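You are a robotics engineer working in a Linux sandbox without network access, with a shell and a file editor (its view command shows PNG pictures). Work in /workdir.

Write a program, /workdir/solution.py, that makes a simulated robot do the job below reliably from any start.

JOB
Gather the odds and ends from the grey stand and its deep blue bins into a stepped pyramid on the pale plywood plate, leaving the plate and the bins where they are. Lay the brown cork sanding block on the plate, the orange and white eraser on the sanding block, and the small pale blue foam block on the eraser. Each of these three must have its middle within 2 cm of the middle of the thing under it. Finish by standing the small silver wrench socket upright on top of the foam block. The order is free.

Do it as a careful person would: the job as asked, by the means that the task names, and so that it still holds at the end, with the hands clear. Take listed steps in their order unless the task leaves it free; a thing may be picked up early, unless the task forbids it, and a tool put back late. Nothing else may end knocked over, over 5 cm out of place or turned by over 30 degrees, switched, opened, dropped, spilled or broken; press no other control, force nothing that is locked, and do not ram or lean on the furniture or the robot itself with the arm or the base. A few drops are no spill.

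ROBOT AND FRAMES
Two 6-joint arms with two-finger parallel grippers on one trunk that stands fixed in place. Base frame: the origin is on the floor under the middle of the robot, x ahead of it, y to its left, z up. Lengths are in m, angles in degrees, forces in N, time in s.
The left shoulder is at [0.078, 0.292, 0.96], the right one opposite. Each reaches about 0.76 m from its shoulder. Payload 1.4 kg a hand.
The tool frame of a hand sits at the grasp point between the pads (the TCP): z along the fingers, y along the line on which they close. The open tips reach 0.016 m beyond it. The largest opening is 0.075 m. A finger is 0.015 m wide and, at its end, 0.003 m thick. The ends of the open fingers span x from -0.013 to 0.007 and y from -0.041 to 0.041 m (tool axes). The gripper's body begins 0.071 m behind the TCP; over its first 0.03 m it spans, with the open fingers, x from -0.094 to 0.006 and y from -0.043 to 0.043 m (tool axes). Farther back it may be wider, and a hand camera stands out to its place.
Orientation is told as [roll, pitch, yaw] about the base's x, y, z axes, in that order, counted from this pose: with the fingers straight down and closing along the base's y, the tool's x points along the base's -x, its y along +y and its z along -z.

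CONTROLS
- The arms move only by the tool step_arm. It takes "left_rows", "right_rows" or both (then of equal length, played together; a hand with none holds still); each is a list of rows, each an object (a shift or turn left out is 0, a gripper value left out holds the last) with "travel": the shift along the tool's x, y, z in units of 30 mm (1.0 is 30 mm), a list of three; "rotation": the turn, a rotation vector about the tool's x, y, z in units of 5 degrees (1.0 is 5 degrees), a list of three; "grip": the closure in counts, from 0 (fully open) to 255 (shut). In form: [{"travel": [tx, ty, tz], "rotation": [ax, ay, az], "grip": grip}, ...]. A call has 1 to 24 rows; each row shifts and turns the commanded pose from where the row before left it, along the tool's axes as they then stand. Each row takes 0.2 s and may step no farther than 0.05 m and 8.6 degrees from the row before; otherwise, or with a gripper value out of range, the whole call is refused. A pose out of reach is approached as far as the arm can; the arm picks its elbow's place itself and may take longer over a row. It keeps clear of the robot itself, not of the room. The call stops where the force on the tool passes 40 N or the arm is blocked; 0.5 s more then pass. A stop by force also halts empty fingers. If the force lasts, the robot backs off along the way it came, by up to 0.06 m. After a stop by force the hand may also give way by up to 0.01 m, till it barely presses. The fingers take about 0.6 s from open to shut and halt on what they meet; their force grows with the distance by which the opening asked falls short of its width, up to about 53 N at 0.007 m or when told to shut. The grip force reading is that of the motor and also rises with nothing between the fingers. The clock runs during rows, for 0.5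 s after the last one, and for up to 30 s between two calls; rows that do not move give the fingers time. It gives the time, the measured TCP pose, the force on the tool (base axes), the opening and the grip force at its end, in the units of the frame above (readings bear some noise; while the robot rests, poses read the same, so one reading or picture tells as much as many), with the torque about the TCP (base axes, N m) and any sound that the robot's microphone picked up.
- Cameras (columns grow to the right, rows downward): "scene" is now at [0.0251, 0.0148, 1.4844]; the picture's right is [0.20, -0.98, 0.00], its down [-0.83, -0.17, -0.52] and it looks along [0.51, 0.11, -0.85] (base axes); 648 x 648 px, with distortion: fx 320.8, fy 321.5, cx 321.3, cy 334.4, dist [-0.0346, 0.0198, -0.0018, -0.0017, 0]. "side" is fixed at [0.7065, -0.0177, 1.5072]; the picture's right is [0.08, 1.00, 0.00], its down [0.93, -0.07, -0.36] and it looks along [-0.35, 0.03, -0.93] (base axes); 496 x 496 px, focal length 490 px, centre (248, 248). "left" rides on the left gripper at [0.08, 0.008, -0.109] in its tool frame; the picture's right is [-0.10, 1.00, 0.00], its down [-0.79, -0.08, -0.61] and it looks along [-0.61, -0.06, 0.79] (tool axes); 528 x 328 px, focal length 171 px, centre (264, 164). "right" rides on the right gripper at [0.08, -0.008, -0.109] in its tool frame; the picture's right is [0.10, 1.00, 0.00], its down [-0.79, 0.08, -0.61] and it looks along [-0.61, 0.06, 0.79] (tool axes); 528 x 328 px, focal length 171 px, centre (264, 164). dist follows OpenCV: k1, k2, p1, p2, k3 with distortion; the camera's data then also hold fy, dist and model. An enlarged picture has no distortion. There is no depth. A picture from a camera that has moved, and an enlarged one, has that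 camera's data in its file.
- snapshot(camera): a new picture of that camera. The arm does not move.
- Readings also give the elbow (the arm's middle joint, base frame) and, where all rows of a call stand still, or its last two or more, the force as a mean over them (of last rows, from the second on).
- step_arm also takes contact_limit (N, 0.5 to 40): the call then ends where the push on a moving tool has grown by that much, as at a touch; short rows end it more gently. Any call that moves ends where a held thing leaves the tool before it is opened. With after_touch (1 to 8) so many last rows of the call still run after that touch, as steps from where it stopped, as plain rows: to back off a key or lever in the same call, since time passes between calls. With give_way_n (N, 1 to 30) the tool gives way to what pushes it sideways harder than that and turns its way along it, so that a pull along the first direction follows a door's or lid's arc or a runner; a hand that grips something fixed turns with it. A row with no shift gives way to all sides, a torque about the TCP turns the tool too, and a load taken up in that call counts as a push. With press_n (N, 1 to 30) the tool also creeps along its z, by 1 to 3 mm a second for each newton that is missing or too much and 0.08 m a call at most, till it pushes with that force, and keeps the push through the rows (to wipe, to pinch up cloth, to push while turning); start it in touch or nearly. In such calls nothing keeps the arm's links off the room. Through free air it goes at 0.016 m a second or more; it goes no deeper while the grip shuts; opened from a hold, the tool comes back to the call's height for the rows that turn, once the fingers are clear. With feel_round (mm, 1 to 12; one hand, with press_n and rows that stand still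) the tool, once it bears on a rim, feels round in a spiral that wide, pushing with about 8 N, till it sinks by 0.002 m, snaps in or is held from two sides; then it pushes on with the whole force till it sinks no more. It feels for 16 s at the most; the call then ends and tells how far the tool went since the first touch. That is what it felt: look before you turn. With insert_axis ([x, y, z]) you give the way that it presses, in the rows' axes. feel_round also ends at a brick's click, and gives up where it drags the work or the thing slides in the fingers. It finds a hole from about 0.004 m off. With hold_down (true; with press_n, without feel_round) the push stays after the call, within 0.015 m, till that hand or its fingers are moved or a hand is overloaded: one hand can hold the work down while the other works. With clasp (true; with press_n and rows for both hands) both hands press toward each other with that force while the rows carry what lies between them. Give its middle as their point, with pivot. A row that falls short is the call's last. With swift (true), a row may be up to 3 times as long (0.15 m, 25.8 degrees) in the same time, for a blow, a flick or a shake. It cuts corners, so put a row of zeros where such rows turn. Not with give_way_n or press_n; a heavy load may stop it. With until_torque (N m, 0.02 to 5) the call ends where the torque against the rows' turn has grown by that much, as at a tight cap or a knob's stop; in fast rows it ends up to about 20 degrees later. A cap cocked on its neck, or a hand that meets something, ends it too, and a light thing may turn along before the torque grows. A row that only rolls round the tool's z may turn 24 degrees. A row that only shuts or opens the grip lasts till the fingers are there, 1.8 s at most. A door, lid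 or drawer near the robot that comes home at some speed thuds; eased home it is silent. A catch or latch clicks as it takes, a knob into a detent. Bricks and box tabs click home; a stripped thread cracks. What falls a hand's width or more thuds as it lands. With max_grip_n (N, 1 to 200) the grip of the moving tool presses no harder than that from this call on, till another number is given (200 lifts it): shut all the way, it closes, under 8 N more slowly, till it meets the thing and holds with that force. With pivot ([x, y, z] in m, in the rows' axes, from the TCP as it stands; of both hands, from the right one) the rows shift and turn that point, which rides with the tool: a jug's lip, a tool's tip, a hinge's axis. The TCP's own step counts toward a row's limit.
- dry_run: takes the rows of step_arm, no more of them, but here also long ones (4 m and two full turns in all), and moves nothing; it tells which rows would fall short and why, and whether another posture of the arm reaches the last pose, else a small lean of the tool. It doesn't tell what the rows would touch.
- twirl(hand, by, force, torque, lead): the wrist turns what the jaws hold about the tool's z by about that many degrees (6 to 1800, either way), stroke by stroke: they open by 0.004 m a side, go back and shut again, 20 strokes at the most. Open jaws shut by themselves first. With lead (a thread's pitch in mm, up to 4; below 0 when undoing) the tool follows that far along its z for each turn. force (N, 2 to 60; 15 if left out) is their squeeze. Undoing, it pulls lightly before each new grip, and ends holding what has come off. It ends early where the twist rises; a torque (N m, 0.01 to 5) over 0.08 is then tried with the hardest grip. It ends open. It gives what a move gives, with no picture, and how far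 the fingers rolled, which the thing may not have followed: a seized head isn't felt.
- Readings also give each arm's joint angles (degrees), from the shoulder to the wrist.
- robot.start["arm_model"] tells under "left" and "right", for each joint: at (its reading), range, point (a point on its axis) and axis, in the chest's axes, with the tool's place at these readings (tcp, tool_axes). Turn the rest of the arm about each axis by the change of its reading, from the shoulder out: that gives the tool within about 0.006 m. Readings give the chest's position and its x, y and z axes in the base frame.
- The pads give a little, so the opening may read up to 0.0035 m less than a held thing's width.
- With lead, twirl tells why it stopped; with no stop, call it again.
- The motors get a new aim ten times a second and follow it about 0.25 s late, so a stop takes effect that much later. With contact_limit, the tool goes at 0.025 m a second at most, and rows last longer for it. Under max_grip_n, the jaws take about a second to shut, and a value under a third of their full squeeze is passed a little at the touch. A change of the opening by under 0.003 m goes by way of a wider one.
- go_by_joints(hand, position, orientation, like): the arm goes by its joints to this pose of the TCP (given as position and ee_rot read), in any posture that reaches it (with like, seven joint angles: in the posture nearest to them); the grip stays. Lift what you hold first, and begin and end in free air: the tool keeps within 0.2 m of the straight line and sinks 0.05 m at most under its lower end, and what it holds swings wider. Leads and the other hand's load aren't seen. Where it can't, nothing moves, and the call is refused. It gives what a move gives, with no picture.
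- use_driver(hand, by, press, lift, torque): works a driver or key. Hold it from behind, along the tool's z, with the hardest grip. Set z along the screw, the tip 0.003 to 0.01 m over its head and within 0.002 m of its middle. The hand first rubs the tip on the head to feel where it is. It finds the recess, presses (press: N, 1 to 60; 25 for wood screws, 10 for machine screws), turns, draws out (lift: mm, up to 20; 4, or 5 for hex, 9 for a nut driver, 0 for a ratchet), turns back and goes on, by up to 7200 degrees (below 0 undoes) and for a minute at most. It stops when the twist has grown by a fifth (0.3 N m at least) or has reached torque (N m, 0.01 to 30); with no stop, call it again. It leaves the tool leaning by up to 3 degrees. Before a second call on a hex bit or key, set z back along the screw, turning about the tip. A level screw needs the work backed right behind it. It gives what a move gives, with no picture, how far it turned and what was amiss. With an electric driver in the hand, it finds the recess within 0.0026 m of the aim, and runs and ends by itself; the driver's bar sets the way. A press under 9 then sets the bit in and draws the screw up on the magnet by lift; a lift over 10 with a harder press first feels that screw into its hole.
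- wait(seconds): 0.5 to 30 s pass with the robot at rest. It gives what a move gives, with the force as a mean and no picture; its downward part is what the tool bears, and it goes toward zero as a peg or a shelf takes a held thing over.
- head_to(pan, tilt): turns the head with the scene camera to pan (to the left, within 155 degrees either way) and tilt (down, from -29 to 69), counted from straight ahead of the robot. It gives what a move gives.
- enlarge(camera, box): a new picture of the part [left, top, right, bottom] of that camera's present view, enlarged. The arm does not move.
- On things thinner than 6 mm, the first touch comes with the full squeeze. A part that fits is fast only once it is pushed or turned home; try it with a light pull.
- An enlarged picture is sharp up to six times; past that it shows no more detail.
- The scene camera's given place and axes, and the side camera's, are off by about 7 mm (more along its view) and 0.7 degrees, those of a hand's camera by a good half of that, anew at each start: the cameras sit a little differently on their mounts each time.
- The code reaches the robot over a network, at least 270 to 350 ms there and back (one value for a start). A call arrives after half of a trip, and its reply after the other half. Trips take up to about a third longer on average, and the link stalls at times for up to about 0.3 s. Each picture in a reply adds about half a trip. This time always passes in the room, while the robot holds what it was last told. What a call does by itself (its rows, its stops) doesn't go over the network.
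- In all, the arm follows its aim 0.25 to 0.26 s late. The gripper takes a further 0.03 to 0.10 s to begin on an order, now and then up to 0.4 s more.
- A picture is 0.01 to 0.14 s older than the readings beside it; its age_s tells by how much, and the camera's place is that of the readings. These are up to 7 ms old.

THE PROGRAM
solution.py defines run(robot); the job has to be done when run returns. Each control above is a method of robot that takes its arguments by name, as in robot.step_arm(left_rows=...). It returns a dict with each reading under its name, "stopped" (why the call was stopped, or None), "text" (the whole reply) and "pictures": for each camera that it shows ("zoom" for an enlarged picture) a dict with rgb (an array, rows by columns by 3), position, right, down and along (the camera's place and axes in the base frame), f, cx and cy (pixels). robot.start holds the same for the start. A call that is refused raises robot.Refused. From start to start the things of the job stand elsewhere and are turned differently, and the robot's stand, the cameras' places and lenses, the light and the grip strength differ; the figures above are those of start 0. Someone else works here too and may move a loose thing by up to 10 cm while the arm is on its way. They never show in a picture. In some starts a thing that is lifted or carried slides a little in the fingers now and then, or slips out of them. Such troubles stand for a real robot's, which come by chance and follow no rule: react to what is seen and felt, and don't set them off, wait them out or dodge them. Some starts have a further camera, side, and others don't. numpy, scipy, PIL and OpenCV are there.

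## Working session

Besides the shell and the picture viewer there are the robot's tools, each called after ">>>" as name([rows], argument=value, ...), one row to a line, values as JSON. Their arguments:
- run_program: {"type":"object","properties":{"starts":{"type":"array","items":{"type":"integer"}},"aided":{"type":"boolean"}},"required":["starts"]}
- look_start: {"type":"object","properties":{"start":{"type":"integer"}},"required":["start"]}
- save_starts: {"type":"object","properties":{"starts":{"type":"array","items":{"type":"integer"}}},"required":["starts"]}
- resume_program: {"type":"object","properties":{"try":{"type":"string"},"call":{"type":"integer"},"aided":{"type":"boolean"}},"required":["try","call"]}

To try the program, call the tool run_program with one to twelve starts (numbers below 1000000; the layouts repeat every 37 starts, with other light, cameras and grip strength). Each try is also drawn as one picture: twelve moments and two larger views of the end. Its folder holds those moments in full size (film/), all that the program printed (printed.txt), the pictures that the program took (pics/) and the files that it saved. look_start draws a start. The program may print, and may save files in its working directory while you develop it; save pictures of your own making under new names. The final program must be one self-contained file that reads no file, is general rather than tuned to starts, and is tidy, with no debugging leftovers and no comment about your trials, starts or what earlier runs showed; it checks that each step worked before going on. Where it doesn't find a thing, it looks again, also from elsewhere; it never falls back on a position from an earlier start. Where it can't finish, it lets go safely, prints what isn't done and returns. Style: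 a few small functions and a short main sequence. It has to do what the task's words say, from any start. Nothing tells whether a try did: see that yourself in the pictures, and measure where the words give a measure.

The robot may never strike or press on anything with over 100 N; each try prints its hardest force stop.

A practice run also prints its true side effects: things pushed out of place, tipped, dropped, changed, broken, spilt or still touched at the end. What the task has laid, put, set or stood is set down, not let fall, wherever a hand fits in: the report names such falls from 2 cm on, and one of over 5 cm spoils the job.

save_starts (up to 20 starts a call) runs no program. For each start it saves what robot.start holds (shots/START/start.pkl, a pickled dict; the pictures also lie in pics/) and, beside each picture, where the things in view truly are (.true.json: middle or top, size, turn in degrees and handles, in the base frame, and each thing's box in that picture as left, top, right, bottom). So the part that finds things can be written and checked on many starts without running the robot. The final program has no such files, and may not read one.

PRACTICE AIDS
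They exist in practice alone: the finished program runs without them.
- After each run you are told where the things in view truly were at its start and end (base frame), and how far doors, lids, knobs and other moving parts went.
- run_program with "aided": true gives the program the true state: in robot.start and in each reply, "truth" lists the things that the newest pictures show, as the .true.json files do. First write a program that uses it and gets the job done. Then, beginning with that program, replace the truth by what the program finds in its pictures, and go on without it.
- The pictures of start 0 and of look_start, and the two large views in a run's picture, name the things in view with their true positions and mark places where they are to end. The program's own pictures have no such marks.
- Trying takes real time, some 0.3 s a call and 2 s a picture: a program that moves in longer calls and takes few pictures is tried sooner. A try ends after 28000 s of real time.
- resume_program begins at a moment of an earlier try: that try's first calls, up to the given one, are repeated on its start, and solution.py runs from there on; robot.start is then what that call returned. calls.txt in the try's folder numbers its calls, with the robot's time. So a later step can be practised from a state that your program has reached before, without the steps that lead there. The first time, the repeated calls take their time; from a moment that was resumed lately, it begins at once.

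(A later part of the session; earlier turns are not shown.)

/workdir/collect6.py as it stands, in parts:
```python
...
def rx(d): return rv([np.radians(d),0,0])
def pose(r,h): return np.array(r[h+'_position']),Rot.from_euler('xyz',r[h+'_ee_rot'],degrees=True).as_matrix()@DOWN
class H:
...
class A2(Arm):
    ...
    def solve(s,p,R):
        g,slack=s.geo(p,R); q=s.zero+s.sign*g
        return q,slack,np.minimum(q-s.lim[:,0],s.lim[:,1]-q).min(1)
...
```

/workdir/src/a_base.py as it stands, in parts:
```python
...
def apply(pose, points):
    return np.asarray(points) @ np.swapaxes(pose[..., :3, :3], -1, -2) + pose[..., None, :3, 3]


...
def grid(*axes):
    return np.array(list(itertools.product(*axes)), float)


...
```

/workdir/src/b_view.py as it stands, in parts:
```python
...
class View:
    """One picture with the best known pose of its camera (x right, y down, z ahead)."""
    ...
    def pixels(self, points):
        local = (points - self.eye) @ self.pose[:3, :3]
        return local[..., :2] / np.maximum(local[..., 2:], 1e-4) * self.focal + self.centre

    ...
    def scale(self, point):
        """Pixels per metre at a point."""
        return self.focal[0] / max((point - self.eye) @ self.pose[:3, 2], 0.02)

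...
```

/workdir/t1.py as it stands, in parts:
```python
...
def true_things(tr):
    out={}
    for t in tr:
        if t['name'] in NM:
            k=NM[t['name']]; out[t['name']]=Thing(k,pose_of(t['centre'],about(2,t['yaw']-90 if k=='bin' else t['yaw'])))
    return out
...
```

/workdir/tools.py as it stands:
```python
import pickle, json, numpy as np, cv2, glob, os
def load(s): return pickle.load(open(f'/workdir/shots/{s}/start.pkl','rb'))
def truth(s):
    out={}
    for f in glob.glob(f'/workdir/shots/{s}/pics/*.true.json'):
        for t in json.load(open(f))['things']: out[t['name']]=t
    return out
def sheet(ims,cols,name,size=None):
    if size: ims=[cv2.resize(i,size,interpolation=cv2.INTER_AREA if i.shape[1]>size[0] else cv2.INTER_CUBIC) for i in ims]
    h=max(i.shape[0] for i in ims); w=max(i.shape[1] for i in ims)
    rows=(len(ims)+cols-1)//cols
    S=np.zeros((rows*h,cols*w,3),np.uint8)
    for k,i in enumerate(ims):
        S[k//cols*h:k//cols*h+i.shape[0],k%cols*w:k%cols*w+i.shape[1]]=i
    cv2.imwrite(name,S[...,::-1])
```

```bash
cd /workdir && cat > t4.py <<'EOF'
from t1 import *
import tools
D=pickle.load(open('cal.pkl','rb')); i=0; ims=[]
for s in [1,2,7,10,13]:
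    L=pickle.load(open(f'runs/006_start{s}/log.pkl','rb')); TH=true_things(tools.truth(s).values())
    for tag,v in L:
        if tag!='hand': continue
        h,n,r,sn=v; p=sn['pictures'][h]; P=D[i][4]; i+=1
        V=View(p,P,np.ones(3)); b=TH['sanding block']
        c=V.pixels(b.middle); sc=V.scale(b.middle)
        if sc<700 or not(60<c[0]<468 and 20<c[1]<130): continue
        im=cv2.resize(p['rgb'],None,fx=3,fy=3,interpolation=cv2.INTER_CUBIC)
        for q in V.pixels(apply(b.pose,grid((-1,1),(-1,1),(-1,1))*b.half)): cv2.circle(im,tuple(np.round((q+.5)*3-.5).astype(int)),2,(0,255,0),-1)
        x=int(np.clip(c[0]*3-260,0,1584-520)); y=int(np.clip(c[1]*3-200,0,500)); ims.append(im[y:y+400,x:x+520])
sheet(ims[:9],3,'pics/a.png'); print(len(ims))
EOF
python t4.py
```

```text
9
```

View /workdir/pics/a.png

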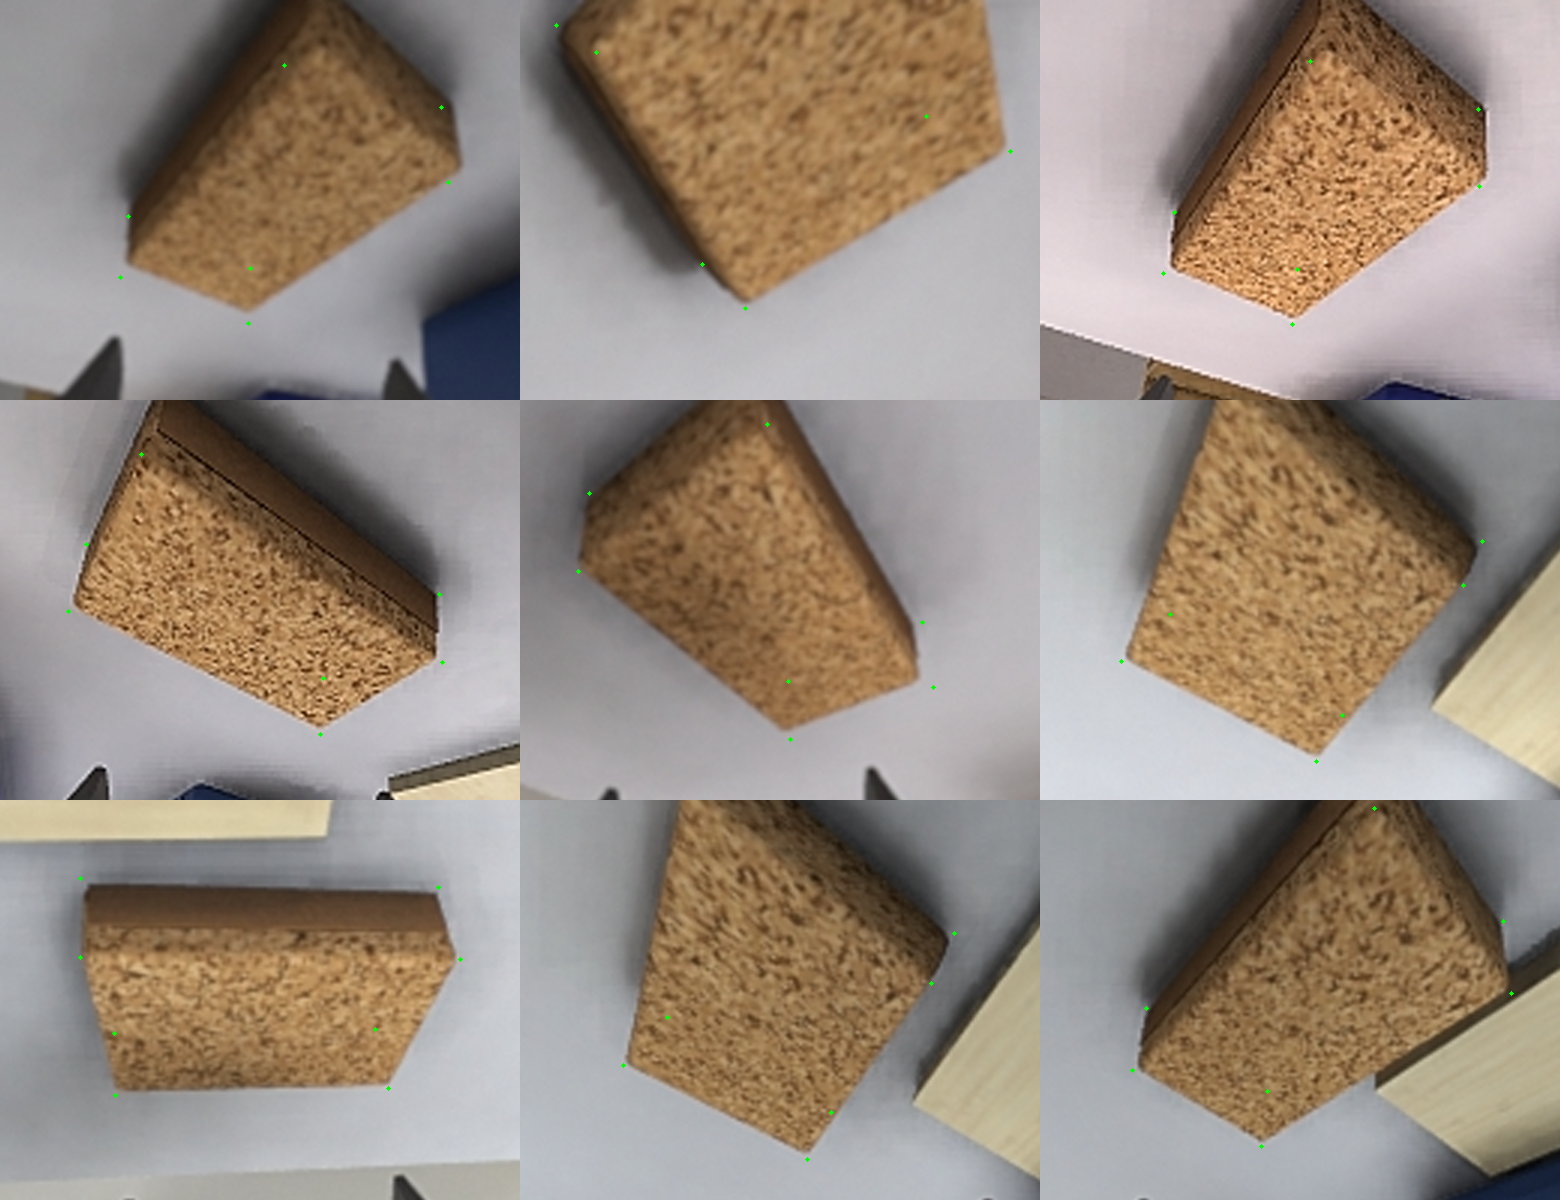

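```bash
cd /workdir && cp -r src src_old && cat > src/a_base.py <<'EOF'
"""Stack cork block, eraser, foam block and wrench socket on the plywood plate.

The head camera surveys the stand. The hand cameras then guide every grip and every
set-down, and the same pictures calibrate the arms, whose readings are off by degrees.
"""
import itertools
from collections import namedtuple

import cv2
import numpy as np
from scipy.spatial.transform import Rotation

UP = np.array([0.0, 0.0, 1.0])
STAND_TOP = 0.600
WORK_AREA = np.array([(0.22, -0.40), (0.82, 0.48)])
STACK = ["plate", "block", "eraser", "foam", "socket"]
SIZES = {"plate": (0.160, 0.090, 0.012), "block": (0.110, 0.062, 0.030),
         "eraser": (0.062, 0.022, 0.012), "foam": (0.035, 0.025, 0.022),
         "socket": (0.0185, 0.0185, 0.028), "bin": (0.235, 0.150, 0.125)}
ROUNDING = {"plate": 0.0, "block": 0.003, "eraser": 0.001, "foam": 0.0005, "bin": 0.002}
BIN_FLOOR = 0.004
# A bin's walls as (low corner, high corner); the low front wall is at +x.
BIN_WALLS = [((-0.1175, -0.075, -0.0625), (0.1175, -0.072, 0.0625)),
             ((-0.1175, 0.072, -0.0625), (0.1175, 0.075, 0.0625)),
             ((-0.1175, -0.075, -0.0625), (-0.1090, 0.075, 0.0625)),
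             ((0.1135, -0.075, -0.0625), (0.1175, 0.075, 0.0))]

WIDEST = 0.075
FINGERS_DOWN = np.diag([-1.0, 1.0, -1.0])
# Sections of a finger in the tool frame: z, least x, greatest x, thickness.
FINGER = np.array([(0.016, -0.010, 0.003, 0.003), (0.0, -0.021, 0.004, 0.007),
                   (-0.02, -0.035, 0.005, 0.012), (-0.04, -0.055, 0.006, 0.018),
                   (-0.06, -0.094, 0.007, 0.026), (-0.075, -0.094, 0.007, 0.026)])


class Trouble(Exception):
    """A step did not work out."""


# ---------------------------------------------------------------- geometry

def turn(vector):
    return Rotation.from_rotvec(vector).as_matrix()


def turn_vector(matrix):
    return Rotation.from_matrix(matrix).as_rotvec()


def about(axis, degrees):
    """Rotation, or rotations, about the x (0), y (1) or z (2) axis."""
    angle, i, j = np.radians(degrees), (axis + 1) % 3, (axis + 2) % 3
    matrix = np.zeros(np.shape(angle) + (3, 3))
    matrix[..., axis, axis] = 1.0
    matrix[..., i, i] = matrix[..., j, j] = np.cos(angle)
    matrix[..., j, i], matrix[..., i, j] = np.sin(angle), -np.sin(angle)
    return matrix


def length(v):
    return np.linalg.norm(v, axis=-1)


def unit(v):
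    return v / np.maximum(length(v), 1e-12)[..., None]


def ramp(value, zero, one):
    return np.clip((value - zero) / (one - zero), 0.0, 1.0)


def grid(*axes):
    return np.stack(np.meshgrid(*axes, indexing="ij"), -1).reshape(-1, len(axes)).astype(float)


def pose_of(position=(0, 0, 0), axes=np.eye(3)):
    """The 4 x 4 matrix, or matrices, of a pose."""
    position, axes = np.asarray(position, float), np.asarray(axes, float)
    pose = np.zeros(np.broadcast_shapes(position.shape[:-1], axes.shape[:-2]) + (4, 4))
    pose[..., :3, :3], pose[..., :3, 3], pose[..., 3, 3] = axes, position, 1.0
    return pose


def apply(pose, points):
    return np.asarray(points) @ np.swapaxes(pose[..., :3, :3], -1, -2) + pose[..., None, :3, 3]


def nudged(pose, twist):
    """The pose shifted by twist[:3] and turned about its own origin by twist[3:]."""
    return pose_of(pose[..., :3, 3] + twist[..., :3], turn(twist[..., 3:]) @ pose[..., :3, :3])


def raised(pose, height):
    return pose_of(pose[..., :3, 3] + height * UP, pose[..., :3, :3])


def twist_between(a, b):
    rotation = b[..., :3, :3] @ np.swapaxes(a[..., :3, :3], -1, -2)
    return np.concatenate([b[..., :3, 3] - a[..., :3, 3], turn_vector(rotation)], -1)


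def straight(a, b, count=20):
    return nudged(a, np.linspace(0, 1, count)[:, None] * twist_between(a, b))


def lever(arm):
    """Turns a twist about one point into the same motion told about a point `arm` away."""
    matrix = np.eye(6)
    matrix[:3, 3:] = np.cross(np.eye(3), arm).T
    return matrix


def spread(shift, height, tilt, yaw):
    """Covariance of a twist from standard deviations in metres and degrees."""
    return np.diag(np.r_[shift, shift, height, np.radians([tilt, tilt, yaw])] ** 2)


def hidden_by(boxes, eye, points):
    """Which points lie behind or inside one of the boxes, each (pose, half size)."""
    hidden = np.zeros(len(points), bool)
    for pose, half in boxes:
        start = (eye - pose[:3, 3]) @ pose[:3, :3]
        way = (points - eye) @ pose[:3, :3] + 1e-12
        a, b = (-half - start) / way, (half - start) / way
        enter, leave = np.minimum(a, b).max(1), np.maximum(a, b).min(1)
        hidden |= (enter < leave) & (enter < 1) & (leave > 0)
    return hidden


def distance_to(boxes, points):
    """Distance of each point from the nearest box; negative inside."""
    least = np.ones(points.shape[:-1], np.float32)
    low, high = points.reshape(-1, 3).min(0), points.reshape(-1, 3).max(0)
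    for pose, half in boxes:
        reach = np.abs(pose[:3, :3]) @ half + 0.04
        if np.all(pose[:3, 3] + reach > low) and np.all(pose[:3, 3] - reach < high):
            x, y, z = (np.abs(points @ np.float32(axis) - float(pose[:3, 3] @ axis)) - float(size)
                       for axis, size in zip(pose[:3, :3].T, half))
            outside = np.sqrt(np.maximum(x, 0) ** 2 + np.maximum(y, 0) ** 2 + np.maximum(z, 0) ** 2)
            least = np.minimum(least, outside + np.minimum(np.maximum(np.maximum(x, y), z), 0))
    return least


# ---------------------------------------------------------------- shapes

class Thing:
    """A box of known size. The pose is that of its middle."""

    def __init__(self, kind, pose):
        self.kind, self.pose = kind, pose
        self.half = np.array(SIZES[kind]) / 2

    def correct(self, twist):
        self.pose = nudged(self.pose, twist)

    @property
    def middle(self):
        return self.pose[:3, 3]

    @property
    def top(self):
        return self.middle[2] + self.extent(UP)

    @property
    def foot(self):
        return self.middle[2] - self.extent(UP)

    def extent(self, way):
        """How far it reaches from its middle in a direction."""
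        return np.abs(way @ self.pose[:3, :3]) @ self.half

    def covers(self, points, margin=0.0):
        """Whether it is over or under the points."""
        offset = (points - self.middle) * (1, 1, 0)
        return np.all(np.abs(offset @ self.pose[:3, :3]) < self.half + margin, -1)

    def boxes(self, grow=0.0):
        return [(self.pose, self.half + grow)]

    def outline(self, eye, pose):
        """Short pieces (n x 2 x 3) of the edges seen from eye and, on the silhouette, the way out."""
        pieces, outward = [], []
        for a, b, out in self.edges((eye - pose[:3, 3]) @ pose[:3, :3]):
            cuts = np.linspace(a, b, int(np.clip(length(b - a) / 0.012, 1, 6)) + 1)
            pieces += list(zip(cuts, cuts[1:]))
            outward += [out] * (len(cuts) - 1)
        return apply(pose, np.array(pieces)), np.array(outward) @ pose[:3, :3].T

    def edges(self, eye):
        radius = ROUNDING[self.kind]
        for along, signs in itertools.product(range(3), grid((-1, 1), (-1, 1))):
            normals = np.eye(3)[[(along + 1) % 3, (along + 2) % 3]] * signs[:, None]
            corner, way = normals.sum(0), np.eye(3)[along]
            middle = corner * (self.half - radius)
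            facing = normals @ (eye - middle) > 0
            if facing.any() and not (facing.all() and self.kind == "block"):
                out = corner if facing.all() else np.cross(way, eye - middle)
                middle = middle + radius * unit(out) * np.sign(out @ corner)
                reach = way * (self.half - radius - 0.001)
                yield middle - reach, middle + reach, corner * (not facing.all())

    def marks(self, eye, pose, gap):
        """Points that should show its own colour from eye, and points that should not."""
        pieces, outward = self.outline(eye, pose)
        outer = outward.any(1)
        a, b = pieces[outer, 0], pieces[outer, 1]
        out = unit(np.cross(b - a, eye - a))
        out *= np.sign((outward[outer] * out).sum(1, keepdims=True))
        depth = min(0.012, 0.7 * np.median(self.half))
        inside, outside = (np.vstack([a + part * (b - a) + side * (gap + away * depth) * out
                                      for part, away in ((0.2, 0.0), (0.8, 0.35), (0.5, 1.0))]) for side in (-1, 1))
        if self.kind == "eraser":
            along = (inside - pose[:3, 3]) @ pose[:3, 0] / self.half[0]
            inside, outside = inside[along < 0.2], np.vstack([outside, inside[along > 0.5]])
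        return inside, outside


class Bin(Thing):
    """An open box with a low front wall."""

    def boxes(self, grow=0.0):
        return [(self.pose @ pose_of(np.add(low, high) / 2), np.subtract(high, low) / 2 + grow)
                for low, high in BIN_WALLS]

    def edges(self, eye):
        for a, b, out in super().edges(eye):
            low_rim = min(a[2], b[2]) > 0 and min(a[0], b[0]) > 0
            yield (a * (1, 1, 0), b * (1, 1, 0), out) if low_rim else (a, b, out)


class Tube(Thing):
    """The socket: a cylinder along z with a dark hole."""

    def extent(self, way):
        local = np.abs(way @ self.pose[:3, :3])
        return self.half[0] * np.hypot(local[0], local[1]) + self.half[2] * local[2]

    def edges(self, eye):
        radius, end = self.half[0], UP * self.half[2] * np.sign(eye[2])
        ring = about(2, np.degrees(np.arctan2(eye[1], eye[0])) + np.arange(-90, 271, 30))[:, :, 0]
        end_in_view = abs(eye[2]) - self.half[2] > 0.2 * length(eye)
        for k, (a, b) in enumerate(zip(1.02 * radius * ring, 1.02 * radius * ring[1:])):
            if k < 6:
                yield a - end, b - end, a - end
            if k < 6 or end_in_view:
                yield a + end, b + end, (a + end) * (k >= 6 or not end_in_view)
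            if end_in_view:
                yield 0.76 * a + end, 0.76 * b + end, 0 * a
        for side in ring[[0, 6]] * radius:
            yield side - 0.9 * end, side + 0.9 * end, side

    def marks(self, eye, pose, gap):
        end = UP * self.half[2] * np.sign((eye - pose[:3, 3]) @ pose[:3, 2])
        ring = about(2, np.arange(0, 360, 20))[:, :, 0]
        return [apply(pose, np.vstack([radius * ring for radius in radii]) + end)
                for radii in ((0.002, 0.005), (0.0085, 0.012))]


class Fingers(Thing):
    """Both fingers as the hand's own camera sees them."""

    def __init__(self, opening, pose):
        self.kind, self.pose, self.half = "fingers", pose, np.full(3, 0.004)
        z, back, front, thickness = FINGER.T
        sections = [np.c_[x, opening / 2 + y, z] for x in (back, front) for y in (0 * z, thickness)]
        self.corners = np.array([np.multiply(sections, (1, side, 1)) for side in (1, -1)])

    def edges(self, eye):
        for (inner, _, tip, outer), out in zip(self.corners, np.array([(0, 1, 0), (0, -1, 0)])):
            yield tip[0], inner[0], -out
            for k in range(3):
                yield inner[k], inner[k + 1], -out
                yield outer[k], outer[k + 1], out


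def make_thing(kind, pose):
    return {"bin": Bin, "socket": Tube}.get(kind, Thing)(kind, pose)
EOF
cat > src/b_view.py <<'EOF'


# ---------------------------------------------------------------- pictures

Fit = namedtuple("Fit", "twist information contrast strength")
NO_FIT = Fit(np.zeros(6), np.zeros((6, 6)), 0.0, 0.0)


def sample(image, pixels):
    """Bilinear samples of an image; NaN outside it."""
    flat = np.asarray(pixels, np.float32).reshape(-1, 2)
    padded = np.vstack([flat, np.zeros((-len(flat) % 512 + 512, 2), np.float32)]).reshape(-1, 512, 2)
    values = cv2.remap(image, padded, None, cv2.INTER_LINEAR, borderValue=(np.nan,) * 4)
    return values.reshape((-1,) + image.shape[2:])[:len(flat)].reshape(np.shape(pixels)[:-1] + image.shape[2:])


def mean_of_known(values, axis, least):
    """Mean that skips NaN; NaN itself where fewer than `least` values are known."""
    known = np.isfinite(values).sum(axis)
    return np.where(known >= least, np.nansum(values, axis) / np.maximum(known, 1), np.nan)


def camera_pose(picture):
    left, _, right = np.linalg.svd(np.array([picture["right"], picture["down"], picture["along"]]).T)
    return pose_of(picture["position"], left @ right)


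class View:
    """One picture with the best known pose of its camera (x right, y down, z ahead)."""

    def __init__(self, picture, pose):
        self.pose, self.focal = pose, picture["f"]
        self.centre = np.array([picture["cx"], picture["cy"]]) - 0.5
        self.rgb = np.array(picture["rgb"], np.float32)
        self.masked = np.zeros(self.rgb.shape[:2], np.uint8)
        self.shades, self.logs, self.maps = None, None, {}

    @property
    def eye(self):
        return self.pose[:3, 3]

    def pixels(self, points):
        local = (points - self.eye) @ self.pose[:3, :3]
        return local[..., :2] / np.maximum(local[..., 2:], 1e-4) * self.focal + self.centre

    def scale(self, point):
        """Pixels per metre at a point."""
        return self.focal / max((point - self.eye) @ self.pose[:3, 2], 0.02)

    def mask(self, points):
        """Ignore the part of the picture that these points enclose."""
        hull = cv2.convexHull(np.int32(np.clip(self.pixels(points), -4000, 4000).round()))
        cv2.fillConvexPoly(self.masked, hull, 1)
        cv2.polylines(self.masked, [hull], True, 1, 5)
        for image in (self.shades, self.logs):
            image[self.masked > 0] = np.nan
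        self.maps = {}

    def balance(self, spot, white):
        """Takes out the colour cast, judged by the grey stand near a spot. Gives that cast."""
        near = np.linspace(-0.16, 0.16, 40)
        colours = sample(cv2.blur(self.rgb, (3, 3)), self.pixels(grid(spot[0] + near, spot[1] + near, [STAND_TOP])))
        colours = colours[np.nan_to_num(colours[:, 1]) > 90]
        tints = colours / colours[:, 1:2]
        for window in (0.14, 0.08, 0.05):
            alike = tints[np.abs(tints / (np.ones(3) if white is None else white) - 1).max(1) < window]
            if len(alike) > 150:
                white = np.median(alike, 0)
        rgb = self.rgb / np.float32(1.0 if white is None else white)
        grey = rgb.mean(2, keepdims=True)
        self.shades = cv2.GaussianBlur(np.dstack([grey, 2 * (rgb - grey)]), (0, 0), 0.6)
        self.logs = np.log(cv2.GaussianBlur(rgb, (0, 0), 1.0) + 1)
        return white

    def likeness(self, kind):
        """For each pixel, how much its colour is that of this kind of thing."""
        if kind not in self.maps:
            red, blue = (self.logs[..., k] - self.logs[..., 1] for k in (0, 2))
            light = self.logs[..., 1]
            self.maps[kind] = np.float32({
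                "plate": lambda: ramp(blue, -0.08, -0.16) * ramp(red, 0.21, 0.15),
                "block": lambda: ramp(blue, -0.18, -0.3) * ramp(red, 0.13, 0.2),
                "eraser": lambda: ramp(red, 0.3, 0.42),
                "foam": lambda: ramp(red, -0.03, -0.07) * ramp(blue, 0.26, 0.14) * ramp(blue, -0.12, -0.04),
                "bin": lambda: ramp(red, -0.04, -0.12) * ramp(blue, 0.15, 0.27) * ramp(blue, 1.15, 0.95),
                "stand": lambda: ramp(np.hypot(red, blue), 0.16, 0.08) * ramp(light, 3.6, 4.0),
                "fingers": lambda: -light,
                "socket": lambda: -light}[kind]())
        return self.maps[kind]

    def contrast(self, kind, inside, outside):
        """How much more the inside pixels look like this kind than the outside ones, row by row."""
        a, b = (mean_of_known(sample(self.likeness(kind), pixels), -1, max(6, 0.25 * pixels.shape[-2]))
                for pixels in (inside, outside))
        return np.nan_to_num(a - b)


def best_twist(score, start, doubt, prior, weight, count):
    """Random search round `start` for the twist with the best score that the prior allows."""
    chance, shape, inverse = np.random.default_rng(0), np.linalg.cholesky(doubt).T, np.linalg.inv(prior)
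    for size in (1.0, 0.6, 0.35, 0.2):
        tries = start + size * np.vstack([np.zeros(6), chance.normal(size=(count, 6)) @ shape])
        scores = score(tries)
        index = np.argmax(scores - weight * ((tries @ inverse) * tries).sum(1))
        start = tries[index]
    return start, scores[index]


def colour_fit(view, thing, boxes, prior):
    """Moves the thing until it covers its own colour in the picture. Gives (twist, contrast)."""
    scale = view.scale(thing.middle)
    marks = [points[~hidden_by(boxes, view.eye, points)] for points in thing.marks(view.eye, thing.pose, 1.5 / scale)]
    if min(map(len, marks)) < 8:
        return np.zeros(6), 0.0
    across = np.hstack([view.pose[:3, :2].T, np.zeros((2, 3))])
    reach = 3 * np.sqrt(np.linalg.eigvalsh(across @ prior @ across.T).max()) + 0.002
    shifts = grid(*[np.linspace(-reach, reach, 2 * int(np.clip(reach / 0.002, 2, 22)) + 1)] * 2)
    contrast = view.contrast(thing.kind, *(view.pixels(points) + scale * shifts[:, None] for points in marks))
    shift = shifts[np.argmax(contrast - 0.08 * (length(shifts) / reach) ** 2)]
    start = prior @ across.T @ np.linalg.solve(across @ prior @ across.T + 1e-7 * np.eye(2), shift)
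    doubt = np.linalg.inv(np.linalg.inv(prior) + across.T @ across / min(0.006, 0.3 * np.median(thing.half)) ** 2)

    def score(twists):
        moves = nudged(pose_of(thing.middle), twists)
        return view.contrast(thing.kind, *(view.pixels(apply(moves, points - thing.middle)) for points in marks))

    return best_twist(score, start, doubt, prior, 0.004, 200)


def edge_profiles(view, thing, pose, boxes, offsets):
    """Edge strength across each visible piece of the outline, and how a twist moves each piece."""
    pieces, _ = thing.outline(view.eye, pose)
    middles, ends = pieces.mean(1), view.pixels(pieces)
    way = ends[:, 1] - ends[:, 0]
    across = unit(way)[:, ::-1] * (1, -1)
    marks = ends[:, None, 0] + np.linspace(0.08, 0.92, 7)[:, None] * way[:, None]
    steps = np.r_[offsets[0] - np.array([1.0, 0.5]), offsets, offsets[-1] + np.array([0.5, 1.0])]
    shades = mean_of_known(sample(view.shades, marks[:, None] + steps[:, None, None] * across[:, None, None]), 2, 4)
    step = length(shades[:, 4:] - shades[:, :-4]) / (np.nan_to_num(shades[..., 0]).max(1)[:, None] + 25)
    seen = np.isfinite(step[:, np.abs(offsets) <= 1]).all(1) & (length(way) > 1.5)
    seen &= ((middles - view.eye) @ view.pose[:3, 2] > 0.02) & ~hidden_by(boxes, view.eye, middles)
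    shift = np.stack([((view.pixels(middles + 1e-5 * e) - view.pixels(middles)) * across).sum(1) * 1e5
                      for e in np.eye(3)], 1)
    step = np.nan_to_num(step[seen])
    return step / (step + 0.15), np.hstack([shift, np.cross(middles - pose[:3, 3], shift)])[seen]


def nearest_peaks(profiles, offsets, expected):
    """Place and height of the strongest peak of each profile near where it is expected."""
    before, here, after = profiles[:, :-2], profiles[:, 1:-1], profiles[:, 2:]
    is_peak = (here >= before) & (here > after) & (before > 0) & (after > 0)
    nearness = np.exp(-0.5 * ((offsets[1:-1] - expected[:, None]) / 1.5) ** 2)
    at = np.arange(len(profiles)), np.argmax(here * is_peak * nearness, 1)
    part = 0.5 * (after[at] - before[at]) / np.maximum(2 * here[at] - before[at] - after[at], 1e-6)
    return offsets[1:-1][at[1]] + 0.5 * np.clip(part, -0.5, 0.5), here[at] * is_peak[at]


def edge_step(profiles, motion, offsets, twist, prior, blur):
    """One round of laying the outline on the edges. Gives (twist, information, edge strength)."""
    inverse, rows = np.linalg.inv(prior), np.arange(len(profiles))

    def score(twists):
        cells = np.round(2 * ((twists - twist) @ motion.T - offsets[0])).astype(int)
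        return np.pad(profiles, ((0, 0), (1, 1)))[rows, np.clip(cells + 1, 0, len(offsets) + 1)].sum(1)

    doubt = np.linalg.inv(inverse + 4 * motion.T @ motion / (len(motion) * offsets[-1] ** 2))
    change = best_twist(score, twist, doubt, prior, 0.12, 400)[0] - twist
    peaks, heights = nearest_peaks(profiles, offsets, motion @ change)
    for _ in range(4):
        weights = ramp(heights, 0.15, 0.5) / blur ** 2 / (1 + ((peaks - motion @ change) / (1.5 * blur)) ** 2)
        information = motion.T @ (motion * weights[:, None])
        change = np.linalg.solve(inverse + information, motion.T @ (weights * peaks) - inverse @ twist)
    return twist + change, information / 2, np.mean(heights * (np.abs(peaks - motion @ change) < 2 * blur))


def fit(view, thing, boxes, prior):
    """Finds the twist, of covariance `prior`, that lays the thing on its image; boxes may hide it."""
    twist, contrast = colour_fit(view, thing, boxes, prior)
    if contrast < 0.2:
        return NO_FIT
    scale = view.scale(thing.middle)
    blur = np.hypot(0.45, scale * (0.002 if thing.kind == "bin" else 0.0006))
    for width in (2.0 + 0.002 * scale, 1.5 + 0.0007 * scale):
        offsets = np.arange(-np.ceil(2 * width), np.ceil(2 * width) + 1) / 2
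        profiles, motion = edge_profiles(view, thing, nudged(thing.pose, twist), boxes, offsets)
        if len(profiles) < 4:
            return NO_FIT
        twist, information, strength = edge_step(profiles, motion, offsets, twist, prior, blur)
    return Fit(twist, information, contrast, strength)
EOF
cat > dev.py <<'EOF'
import pickle,sys,glob,time
exec(''.join(open(f).read() for f in sorted(glob.glob('/workdir/src/*.py'))))
import tools
from tools import sheet,load
np.set_printoptions(precision=1,suppress=True,linewidth=200)
NM={'plywood hatch blank':'plate','sanding block':'block','eraser':'eraser','foam offcut':'foam','wrench socket':'socket','tubing bin':'bin','spares bin':'bin'}
def true_things(tr):
    out={}
    for t in tr:
        if t['name'] in NM:
            k=NM[t['name']]; out[k if k!='bin' else t['name']]=make_thing(k,pose_of(t['centre'],about(2,t['yaw']-90 if k=='bin' else t['yaw'])))
    return out
def draw(im,view,thing,pose=None,boxes=(),k=1,c=(0,255,0)):
    P,_=thing.outline(view.eye,thing.pose if pose is None else pose)
    P=P[~hidden_by(boxes,view.eye,P.mean(1))&(((P-view.eye)@view.pose[:3,2]).min(1)>.02)]
    for e in view.pixels(P): cv2.polylines(im,[np.round(((e+.5)*k-.5)*16).astype(np.int32)],False,c,1,cv2.LINE_AA,4)
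def tool_pose(r,h): return pose_of(r[h+'_position'],Rotation.from_euler('xyz',r[h+'_ee_rot'],degrees=True).as_matrix()@FINGERS_DOWN)
EOF
cat > t5.py <<'EOF'
from dev import *
ims=[];R={'left':[],'right':[]}
for s in list(range(38))+[44,74]:
    d=load(s)
    for h in R:
        p=d['pictures'][h]; T=tool_pose(d,h); M=np.linalg.inv(T)@camera_pose(p)
        V=View(p,camera_pose(p)); V.balance((.45,-.05),None); V.pose=M
        F=Fingers(d[h+'_grip_width'],pose_of()); L=-lever(-V.eye); S=L@spread(.003,.003,.4,.4)@L.T
        f=fit(V,F,[],S); m=np.linalg.solve(L,f.twist)
        R[h].append(np.r_[m[:3]*1000,np.degrees(m[3:]),f.contrast,f.strength,f.twist[:3]*1000,p['f']])
        if s<6:
            im=cv2.resize(p['rgb'],None,fx=2,fy=2,interpolation=cv2.INTER_CUBIC); im=np.uint8(255*(im/255)**.7); draw(im,V,F,nudged(F.pose,f.twist),k=2); ims.append(im[230:560,240:800])
np.set_printoptions(precision=2)
for h in R: A=np.array(R[h]); print(h,np.median(A,0),'\n',A.std(0),'\n',np.sort(A[:,6])[:8],np.sort(A[:,7])[:8])
print(d['arm_model']['left']['range'],d['arm_model']['left']['at'])
sheet(ims[:9],3,'pics/a.png')
EOF
python t5.py
```

```text
left [ -0.13   0.8    0.8    0.02   0.1   -0.08   0.44   0.69  -0.21  -0.85  -0.9  170.8 ] 
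 [3.01 2.02 3.5  0.1  0.09 0.12 0.15 0.13 3.09 2.24 3.54 0.  ] 
 [0.21 0.24 0.25 0.26 0.27 0.27 0.29 0.29] [0.33 0.37 0.4  0.41 0.41 0.42 0.43 0.46]
right [ -2.73  -0.43   4.1    0.01   0.13   0.09   0.79   0.69   2.47   0.64  -4.29 170.8 ] 
 [3.51 2.46 2.4  0.1  0.09 0.11 0.12 0.03 3.64 2.73 2.39 0.  ] 
 [0.5  0.51 0.53 0.57 0.59 0.61 0.61 0.64] [0.59 0.61 0.63 0.63 0.65 0.66 0.66 0.66]
[[-148.0, 173.0], [-88.0, 118.0], [0.0, 0.0], [2.0, 175.0], [-88.0, 88.0], [2.0, 178.0], [-118.0, 118.0]] [27.21, 30.97, 0.0, 80.72, 68.1, 90.41, 27.0]
```

View /workdir/pics/a.png

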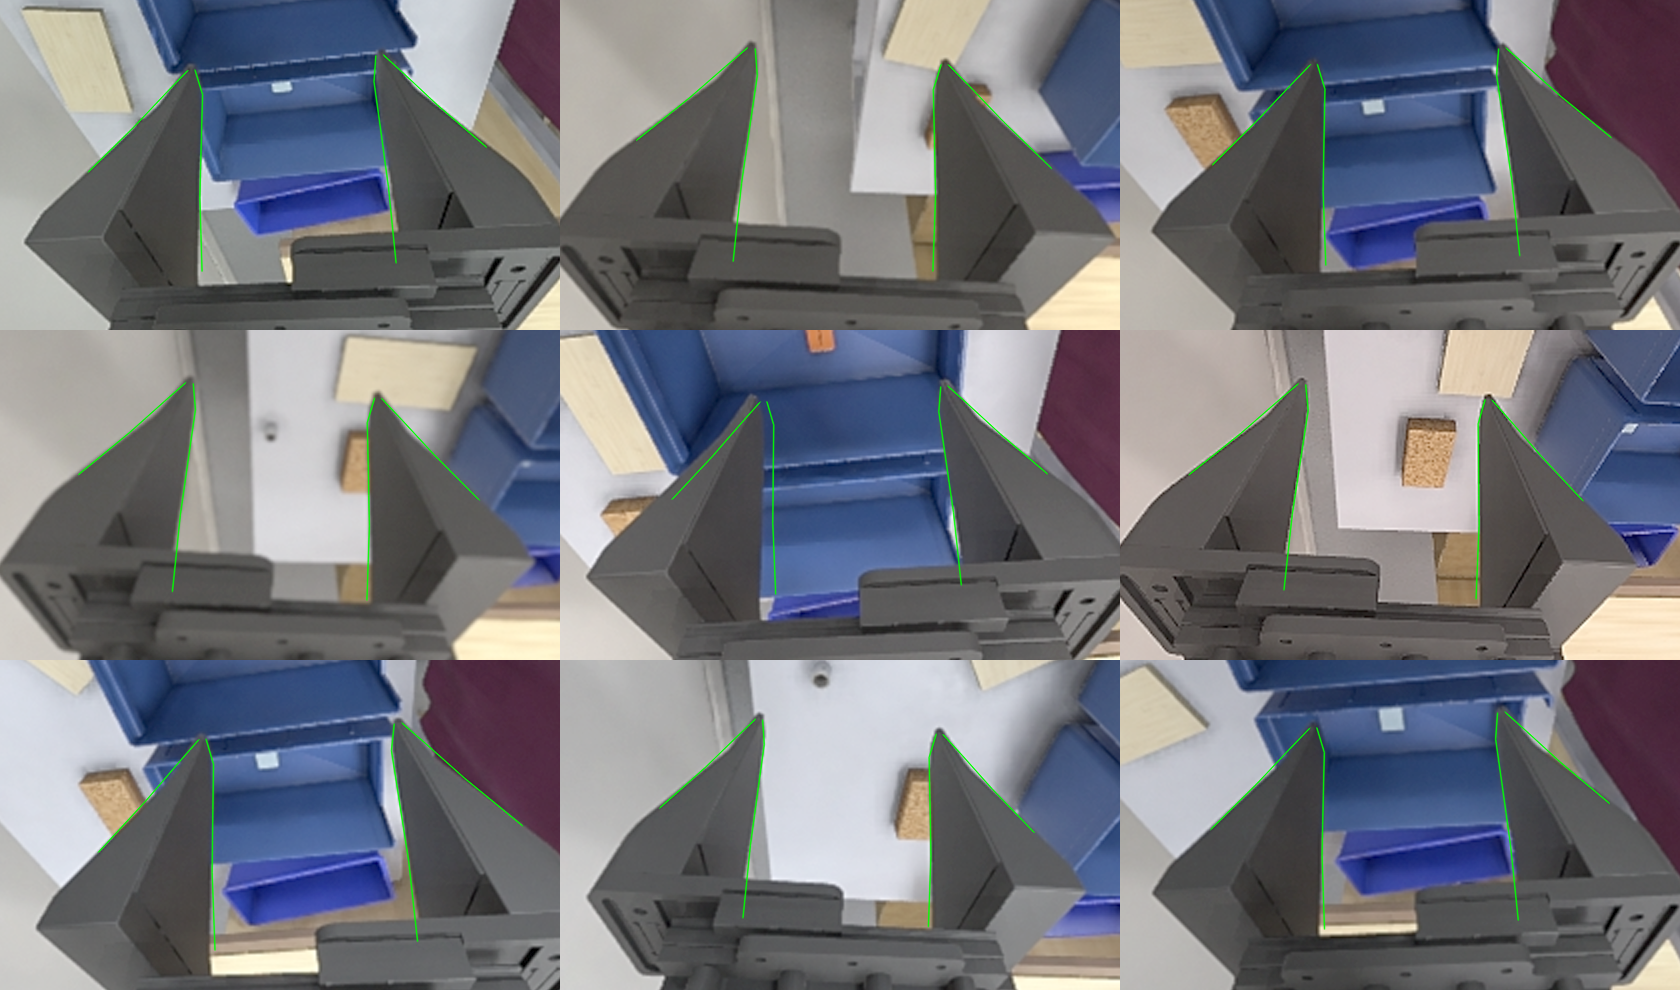

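```bash
cd /workdir && cat > t6.py <<'EOF'
from dev import *
from scipy.optimize import least_squares
np.set_printoptions(precision=2)
# average silhouette by warping each picture with its fitted twist onto the plane through the finger silhouettes
out={}
for h in ('right','left'):
  acc=[];tw=[]
  for s in list(range(38))+[44,74]:
    d=load(s); p=d['pictures'][h]; M=np.linalg.inv(tool_pose(d,h))@camera_pose(p)
    V=View(p,camera_pose(p)); V.balance((.45,-.05),None); V.pose=M
    F=Fingers(d[h+'_grip_width'],pose_of()); L=-lever(-V.eye); S=L@spread(.004,.004,.4,.4)@L.T
    V.maps['fingers']=np.float32(-V.logs.max(2)-2*(V.logs.max(2)-V.logs.min(2)))
    f=fit(V,F,[],S)
    if f.strength<0.58: continue
    P=nudged(F.pose,f.twist); res=[]
    for side in (1,-1):
      for z in (.016,.012,.008,.004,0,-.005,-.01,-.015,-.02,-.03,-.04,-.05):
        b,fr,t=[np.interp(-z,-FINGER[:,0],FINGER[:,k]) for k in (1,2,3)]
        for x,y in ((b,0),(fr,t)):
            ys=np.linspace(-.003,.003,61); X=np.c_[0*ys+x,side*(.0375+y+ys),0*ys+z]
            sh=sample(V.shades,V.pixels(apply(P,X))); g=length(sh[4:]-sh[:-4]); k=g>0.7*g.max()
            res.append((ys[2:-2][k]*g[k]).sum()/g[k].sum()*1000)
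      zs=np.linspace(-.005,.005,61); X=np.c_[0*zs+.003,0*zs+side*.0385,zs+.016]
      sh=sample(V.shades,V.pixels(apply(P,X))); g=length(sh[4:]-sh[:-4]); k=g>0.7*g.max(); res.append((zs[2:-2][k]*g[k]).sum()/g[k].sum()*1000)
    acc.append(res); tw.append(f.twist)
  A=np.median(acc,0).reshape(2,-1); t=np.mean(tw,0); print(h,len(acc),t*1000,np.std(tw,0)*1000)
  print('inner',A[:,:-1:2],'\nouter',A[:,1:-1:2],'\ntip',A[:,-1])
  # express under the nominal mount
  P=nudged(pose_of(),t); eye=M[:3,3]
  for side,a in zip((1,-1),A):
    I=[];O=[]
    for j,z in enumerate((.016,.012,.008,.004,0,-.005,-.01,-.015,-.02,-.03,-.04,-.05)):
        b,fr,th=[np.interp(-z,-FINGER[:,0],FINGER[:,k]) for k in (1,2,3)]
        for x,y,Lst in ((b,a[2*j]/1000,I),(fr,th+a[2*j+1]/1000,O)):
            X=apply(P,[[x,side*(.0375+y),z]])[0]; X=eye+(X-eye)*((x-eye[0])/(X[0]-eye[0]) if Lst is O else (z-eye[2])/(X[2]-eye[2])); Lst.append((X[0]*1000,side*X[1]*1000-37.5,X[2]*1000))
    X=apply(P,[[.003,side*.0385,.016+a[-1]/1000]])[0]; X=eye+(X-eye)*(.016-eye[2])/(X[2]-eye[2])
    print(h,side,'tip',X*1000,'\n',np.array(I).T,'\n',np.array(O).T)
EOF
python t6.py
```

```text
right 40 [ 2.29  0.4  -4.04  0.02 -2.16 -0.78] [3.68 2.75 2.56 1.51 1.1  1.36]
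inner [[ 0.5   0.25 -0.06 -0.21 -0.27 -0.16 -0.14 -0.07 -0.08  0.71  1.42  0.19]
 [ 0.14 -0.01 -0.03 -0.18 -0.19 -0.08  0.09  0.23  0.29  0.74 -0.07  0.99]] 
outer [[ 1.35  0.9   0.48 -0.11 -0.53 -1.2  -1.42 -0.88 -0.3   0.28  0.95  0.33]
 [ 1.    0.73  0.2  -0.26 -0.71 -1.36 -1.51 -0.96 -0.41  0.2   0.84 -0.47]] 
tip [3.67 3.99]
right 1 tip [ 5.06 39.03 16.  ] 
 [[-10.69 -13.63 -16.59 -19.56 -22.55 -26.38 -30.25 -34.17 -38.13 -49.42 -61.12 -83.74]
 [  2.41   2.2    1.94   1.85   1.86   2.06   2.18   2.37   2.49   3.62   4.78   4.05]
 [ 16.    12.     8.     4.    -0.    -5.   -10.   -15.   -20.   -30.   -40.   -50.  ]] 
 [[  3.     3.25   3.5    3.75   4.     4.25   4.5    4.75   5.     5.5    6.     6.5 ]
 [  6.21   6.79   7.4    7.83   8.44   9.06  10.13  11.99  13.9   17.63  21.45  24.99]
 [ 15.63  11.54   7.44   3.34  -0.76  -5.88 -11.02 -16.15 -21.28 -31.56 -41.85 -52.15]]
right -1 tip [  5.19 -38.11  16.  ] 
 [[-10.75 -13.69 -16.65 -19.62 -22.61 -26.45 -30.32 -34.23 -38.19 -49.48 -61.19 -83.81]
 [  0.76   0.64   0.66   0.54   0.58   0.74   0.99   1.21   1.35   2.03   1.43   2.93]
 [ 16.    12.     8.     4.    -0.    -5.   -10.   -15.   -20.   -30.   -40.   -50.  ]] 
 [[  3.     3.25   3.5    3.75   4.     4.25   4.5    4.75   5.     5.5    6.     6.5 ]
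 [  4.62   5.38   5.86   6.43   7.     7.63   8.78  10.64  12.51  16.25  20.03  22.83]
 [ 15.52  11.43   7.33   3.24  -0.86  -5.98 -11.11 -16.24 -21.38 -31.65 -41.93 -52.22]]
left 39 [ 1.23 -0.35 -2.37  0.1  -1.6   0.74] [3.77 1.9  4.18 1.35 1.05 1.39]
inner [[ 0.05 -0.06 -0.11 -0.24 -0.21 -0.09  0.06  0.14  0.19  0.83 -0.97  1.9 ]
 [ 0.31  0.16 -0.01 -0.2  -0.21 -0.14 -0.15 -0.04 -0.04  0.71  1.42 -0.09]] 
outer [[ 0.58  0.66  0.33 -0.09 -0.57 -1.08 -1.15 -0.75 -0.37  0.4   1.06 -0.21]
 [ 1.4   0.99  0.56 -0.04 -0.59 -1.16 -1.41 -0.94 -0.48  0.11  0.71  0.15]] 
tip [3.56 3.4 ]
left 1 tip [ 4.89 37.87 16.  ] 
 [[-10.54 -13.4  -16.27 -19.15 -22.04 -25.73 -29.43 -33.17 -36.93 -47.66 -58.62 -79.89]
 [  0.25   0.15   0.12   0.     0.06   0.21   0.4    0.51   0.61   1.37  -0.35   2.82]
 [ 16.    12.     8.     4.     0.    -5.   -10.   -15.   -20.   -30.   -40.   -50.  ]] 
 [[  3.     3.25   3.5    3.75   4.     4.25   4.5    4.75   5.     5.5    6.     6.5 ]
 [  3.72   4.83   5.51   6.11   6.64   7.4    8.6   10.29  11.95  15.79  19.53  22.33]
 [ 15.54  11.49   7.45   3.4   -0.65  -5.71 -10.78 -15.84 -20.91 -31.05 -41.2  -51.35]]
left -1 tip [  4.84 -38.47  16.  ] 
 [[-10.49 -13.35 -16.22 -19.1  -21.99 -25.68 -29.39 -33.12 -36.88 -47.62 -58.58 -79.85]
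 [  1.57   1.45   1.31   1.16   1.2    1.32   1.37   1.55   1.62   2.59   3.56   2.33]
 [ 16.    12.     8.     4.     0.    -5.   -10.   -15.   -20.   -30.   -40.   -50.  ]] 
 [[  3.     3.25   3.5    3.75   4.     4.25   4.5    4.75   5.     5.5    6.     6.5 ]
 [  5.58   6.18   6.77   7.18   7.65   8.34   9.37  11.13  12.88  16.56  20.25  23.77]
 [ 15.63  11.59   7.54   3.49  -0.56  -5.63 -10.7  -15.76 -20.83 -30.98 -41.13 -51.29]]
```

```bash
cd /workdir && python - <<'EOF'
s=open('src/a_base.py').read()
s=s.replace('''FINGER = np.array([(0.016, -0.010, 0.003, 0.003), (0.0, -0.021, 0.004, 0.007),
                   (-0.02, -0.035, 0.005, 0.012), (-0.04, -0.055, 0.006, 0.018),''','''FINGER = np.array([(0.016, -0.010, 0.005, 0.0043), (-0.008, -0.028, 0.005, 0.0081),
                   (-0.02, -0.037, 0.005, 0.0123), (-0.04, -0.058, 0.006, 0.0197),''')
s=s.replace("for y in (0 * z, thickness)]","for y in (0 * z + 0.001, thickness)]")
s=s.replace('''        for (inner, _, tip, outer), out in zip(self.corners, np.array([(0, 1, 0), (0, -1, 0)])):
            yield tip[0], inner[0], -out
            for k in range(3):
                yield inner[k], inner[k + 1], -out
                yield outer[k], outer[k + 1], out
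''','''        for (inner, _, tip, outer), out in zip(self.corners, np.array([(0, 1, 0), (0, -1, 0)])):
            yield tip[0] - 0.001 * out, outer[0] - 0.001 * out, UP
            yield from ((a, b, -out) for a, b in zip(inner, inner[1:3]))
            yield from ((a, b, out) for a, b in zip(outer, outer[1:4]))
''')
open('src/a_base.py','w').write(s)
s=open('src/b_view.py').read()
s=s.replace('''"fingers": lambda: -light,''','''"fingers": lambda: -light - 2 * np.hypot(red, blue),''')
open('src/b_view.py','w').write(s)
EOF
python t5.py
```

```text
left [  0.94   0.39  -0.46  -0.06  -0.01   0.01   1.14   0.76  -0.89  -0.45   0.45 170.8 ] 
 [3.61 1.88 4.04 0.08 0.08 0.08 0.11 0.03 3.67 2.05 4.08 0.  ] 
 [0.85 0.9  0.91 0.91 0.96 1.01 1.03 1.03] [0.66 0.7  0.7  0.72 0.72 0.73 0.73 0.73]
right [ -0.62  -0.74   0.82   0.04   0.02   0.01   0.93   0.73   0.56   0.88  -0.86 170.8 ] 
 [3.55 2.55 2.3  0.1  0.09 0.1  0.09 0.03 3.68 2.81 2.3  0.  ] 
 [0.74 0.75 0.77 0.78 0.81 0.82 0.84 0.84] [0.65 0.66 0.67 0.69 0.69 0.69 0.7  0.7 ]
[[-148.0, 173.0], [-88.0, 118.0], [0.0, 0.0], [2.0, 175.0], [-88.0, 88.0], [2.0, 178.0], [-118.0, 118.0]] [27.21, 30.97, 0.0, 80.72, 68.1, 90.41, 27.0]
```

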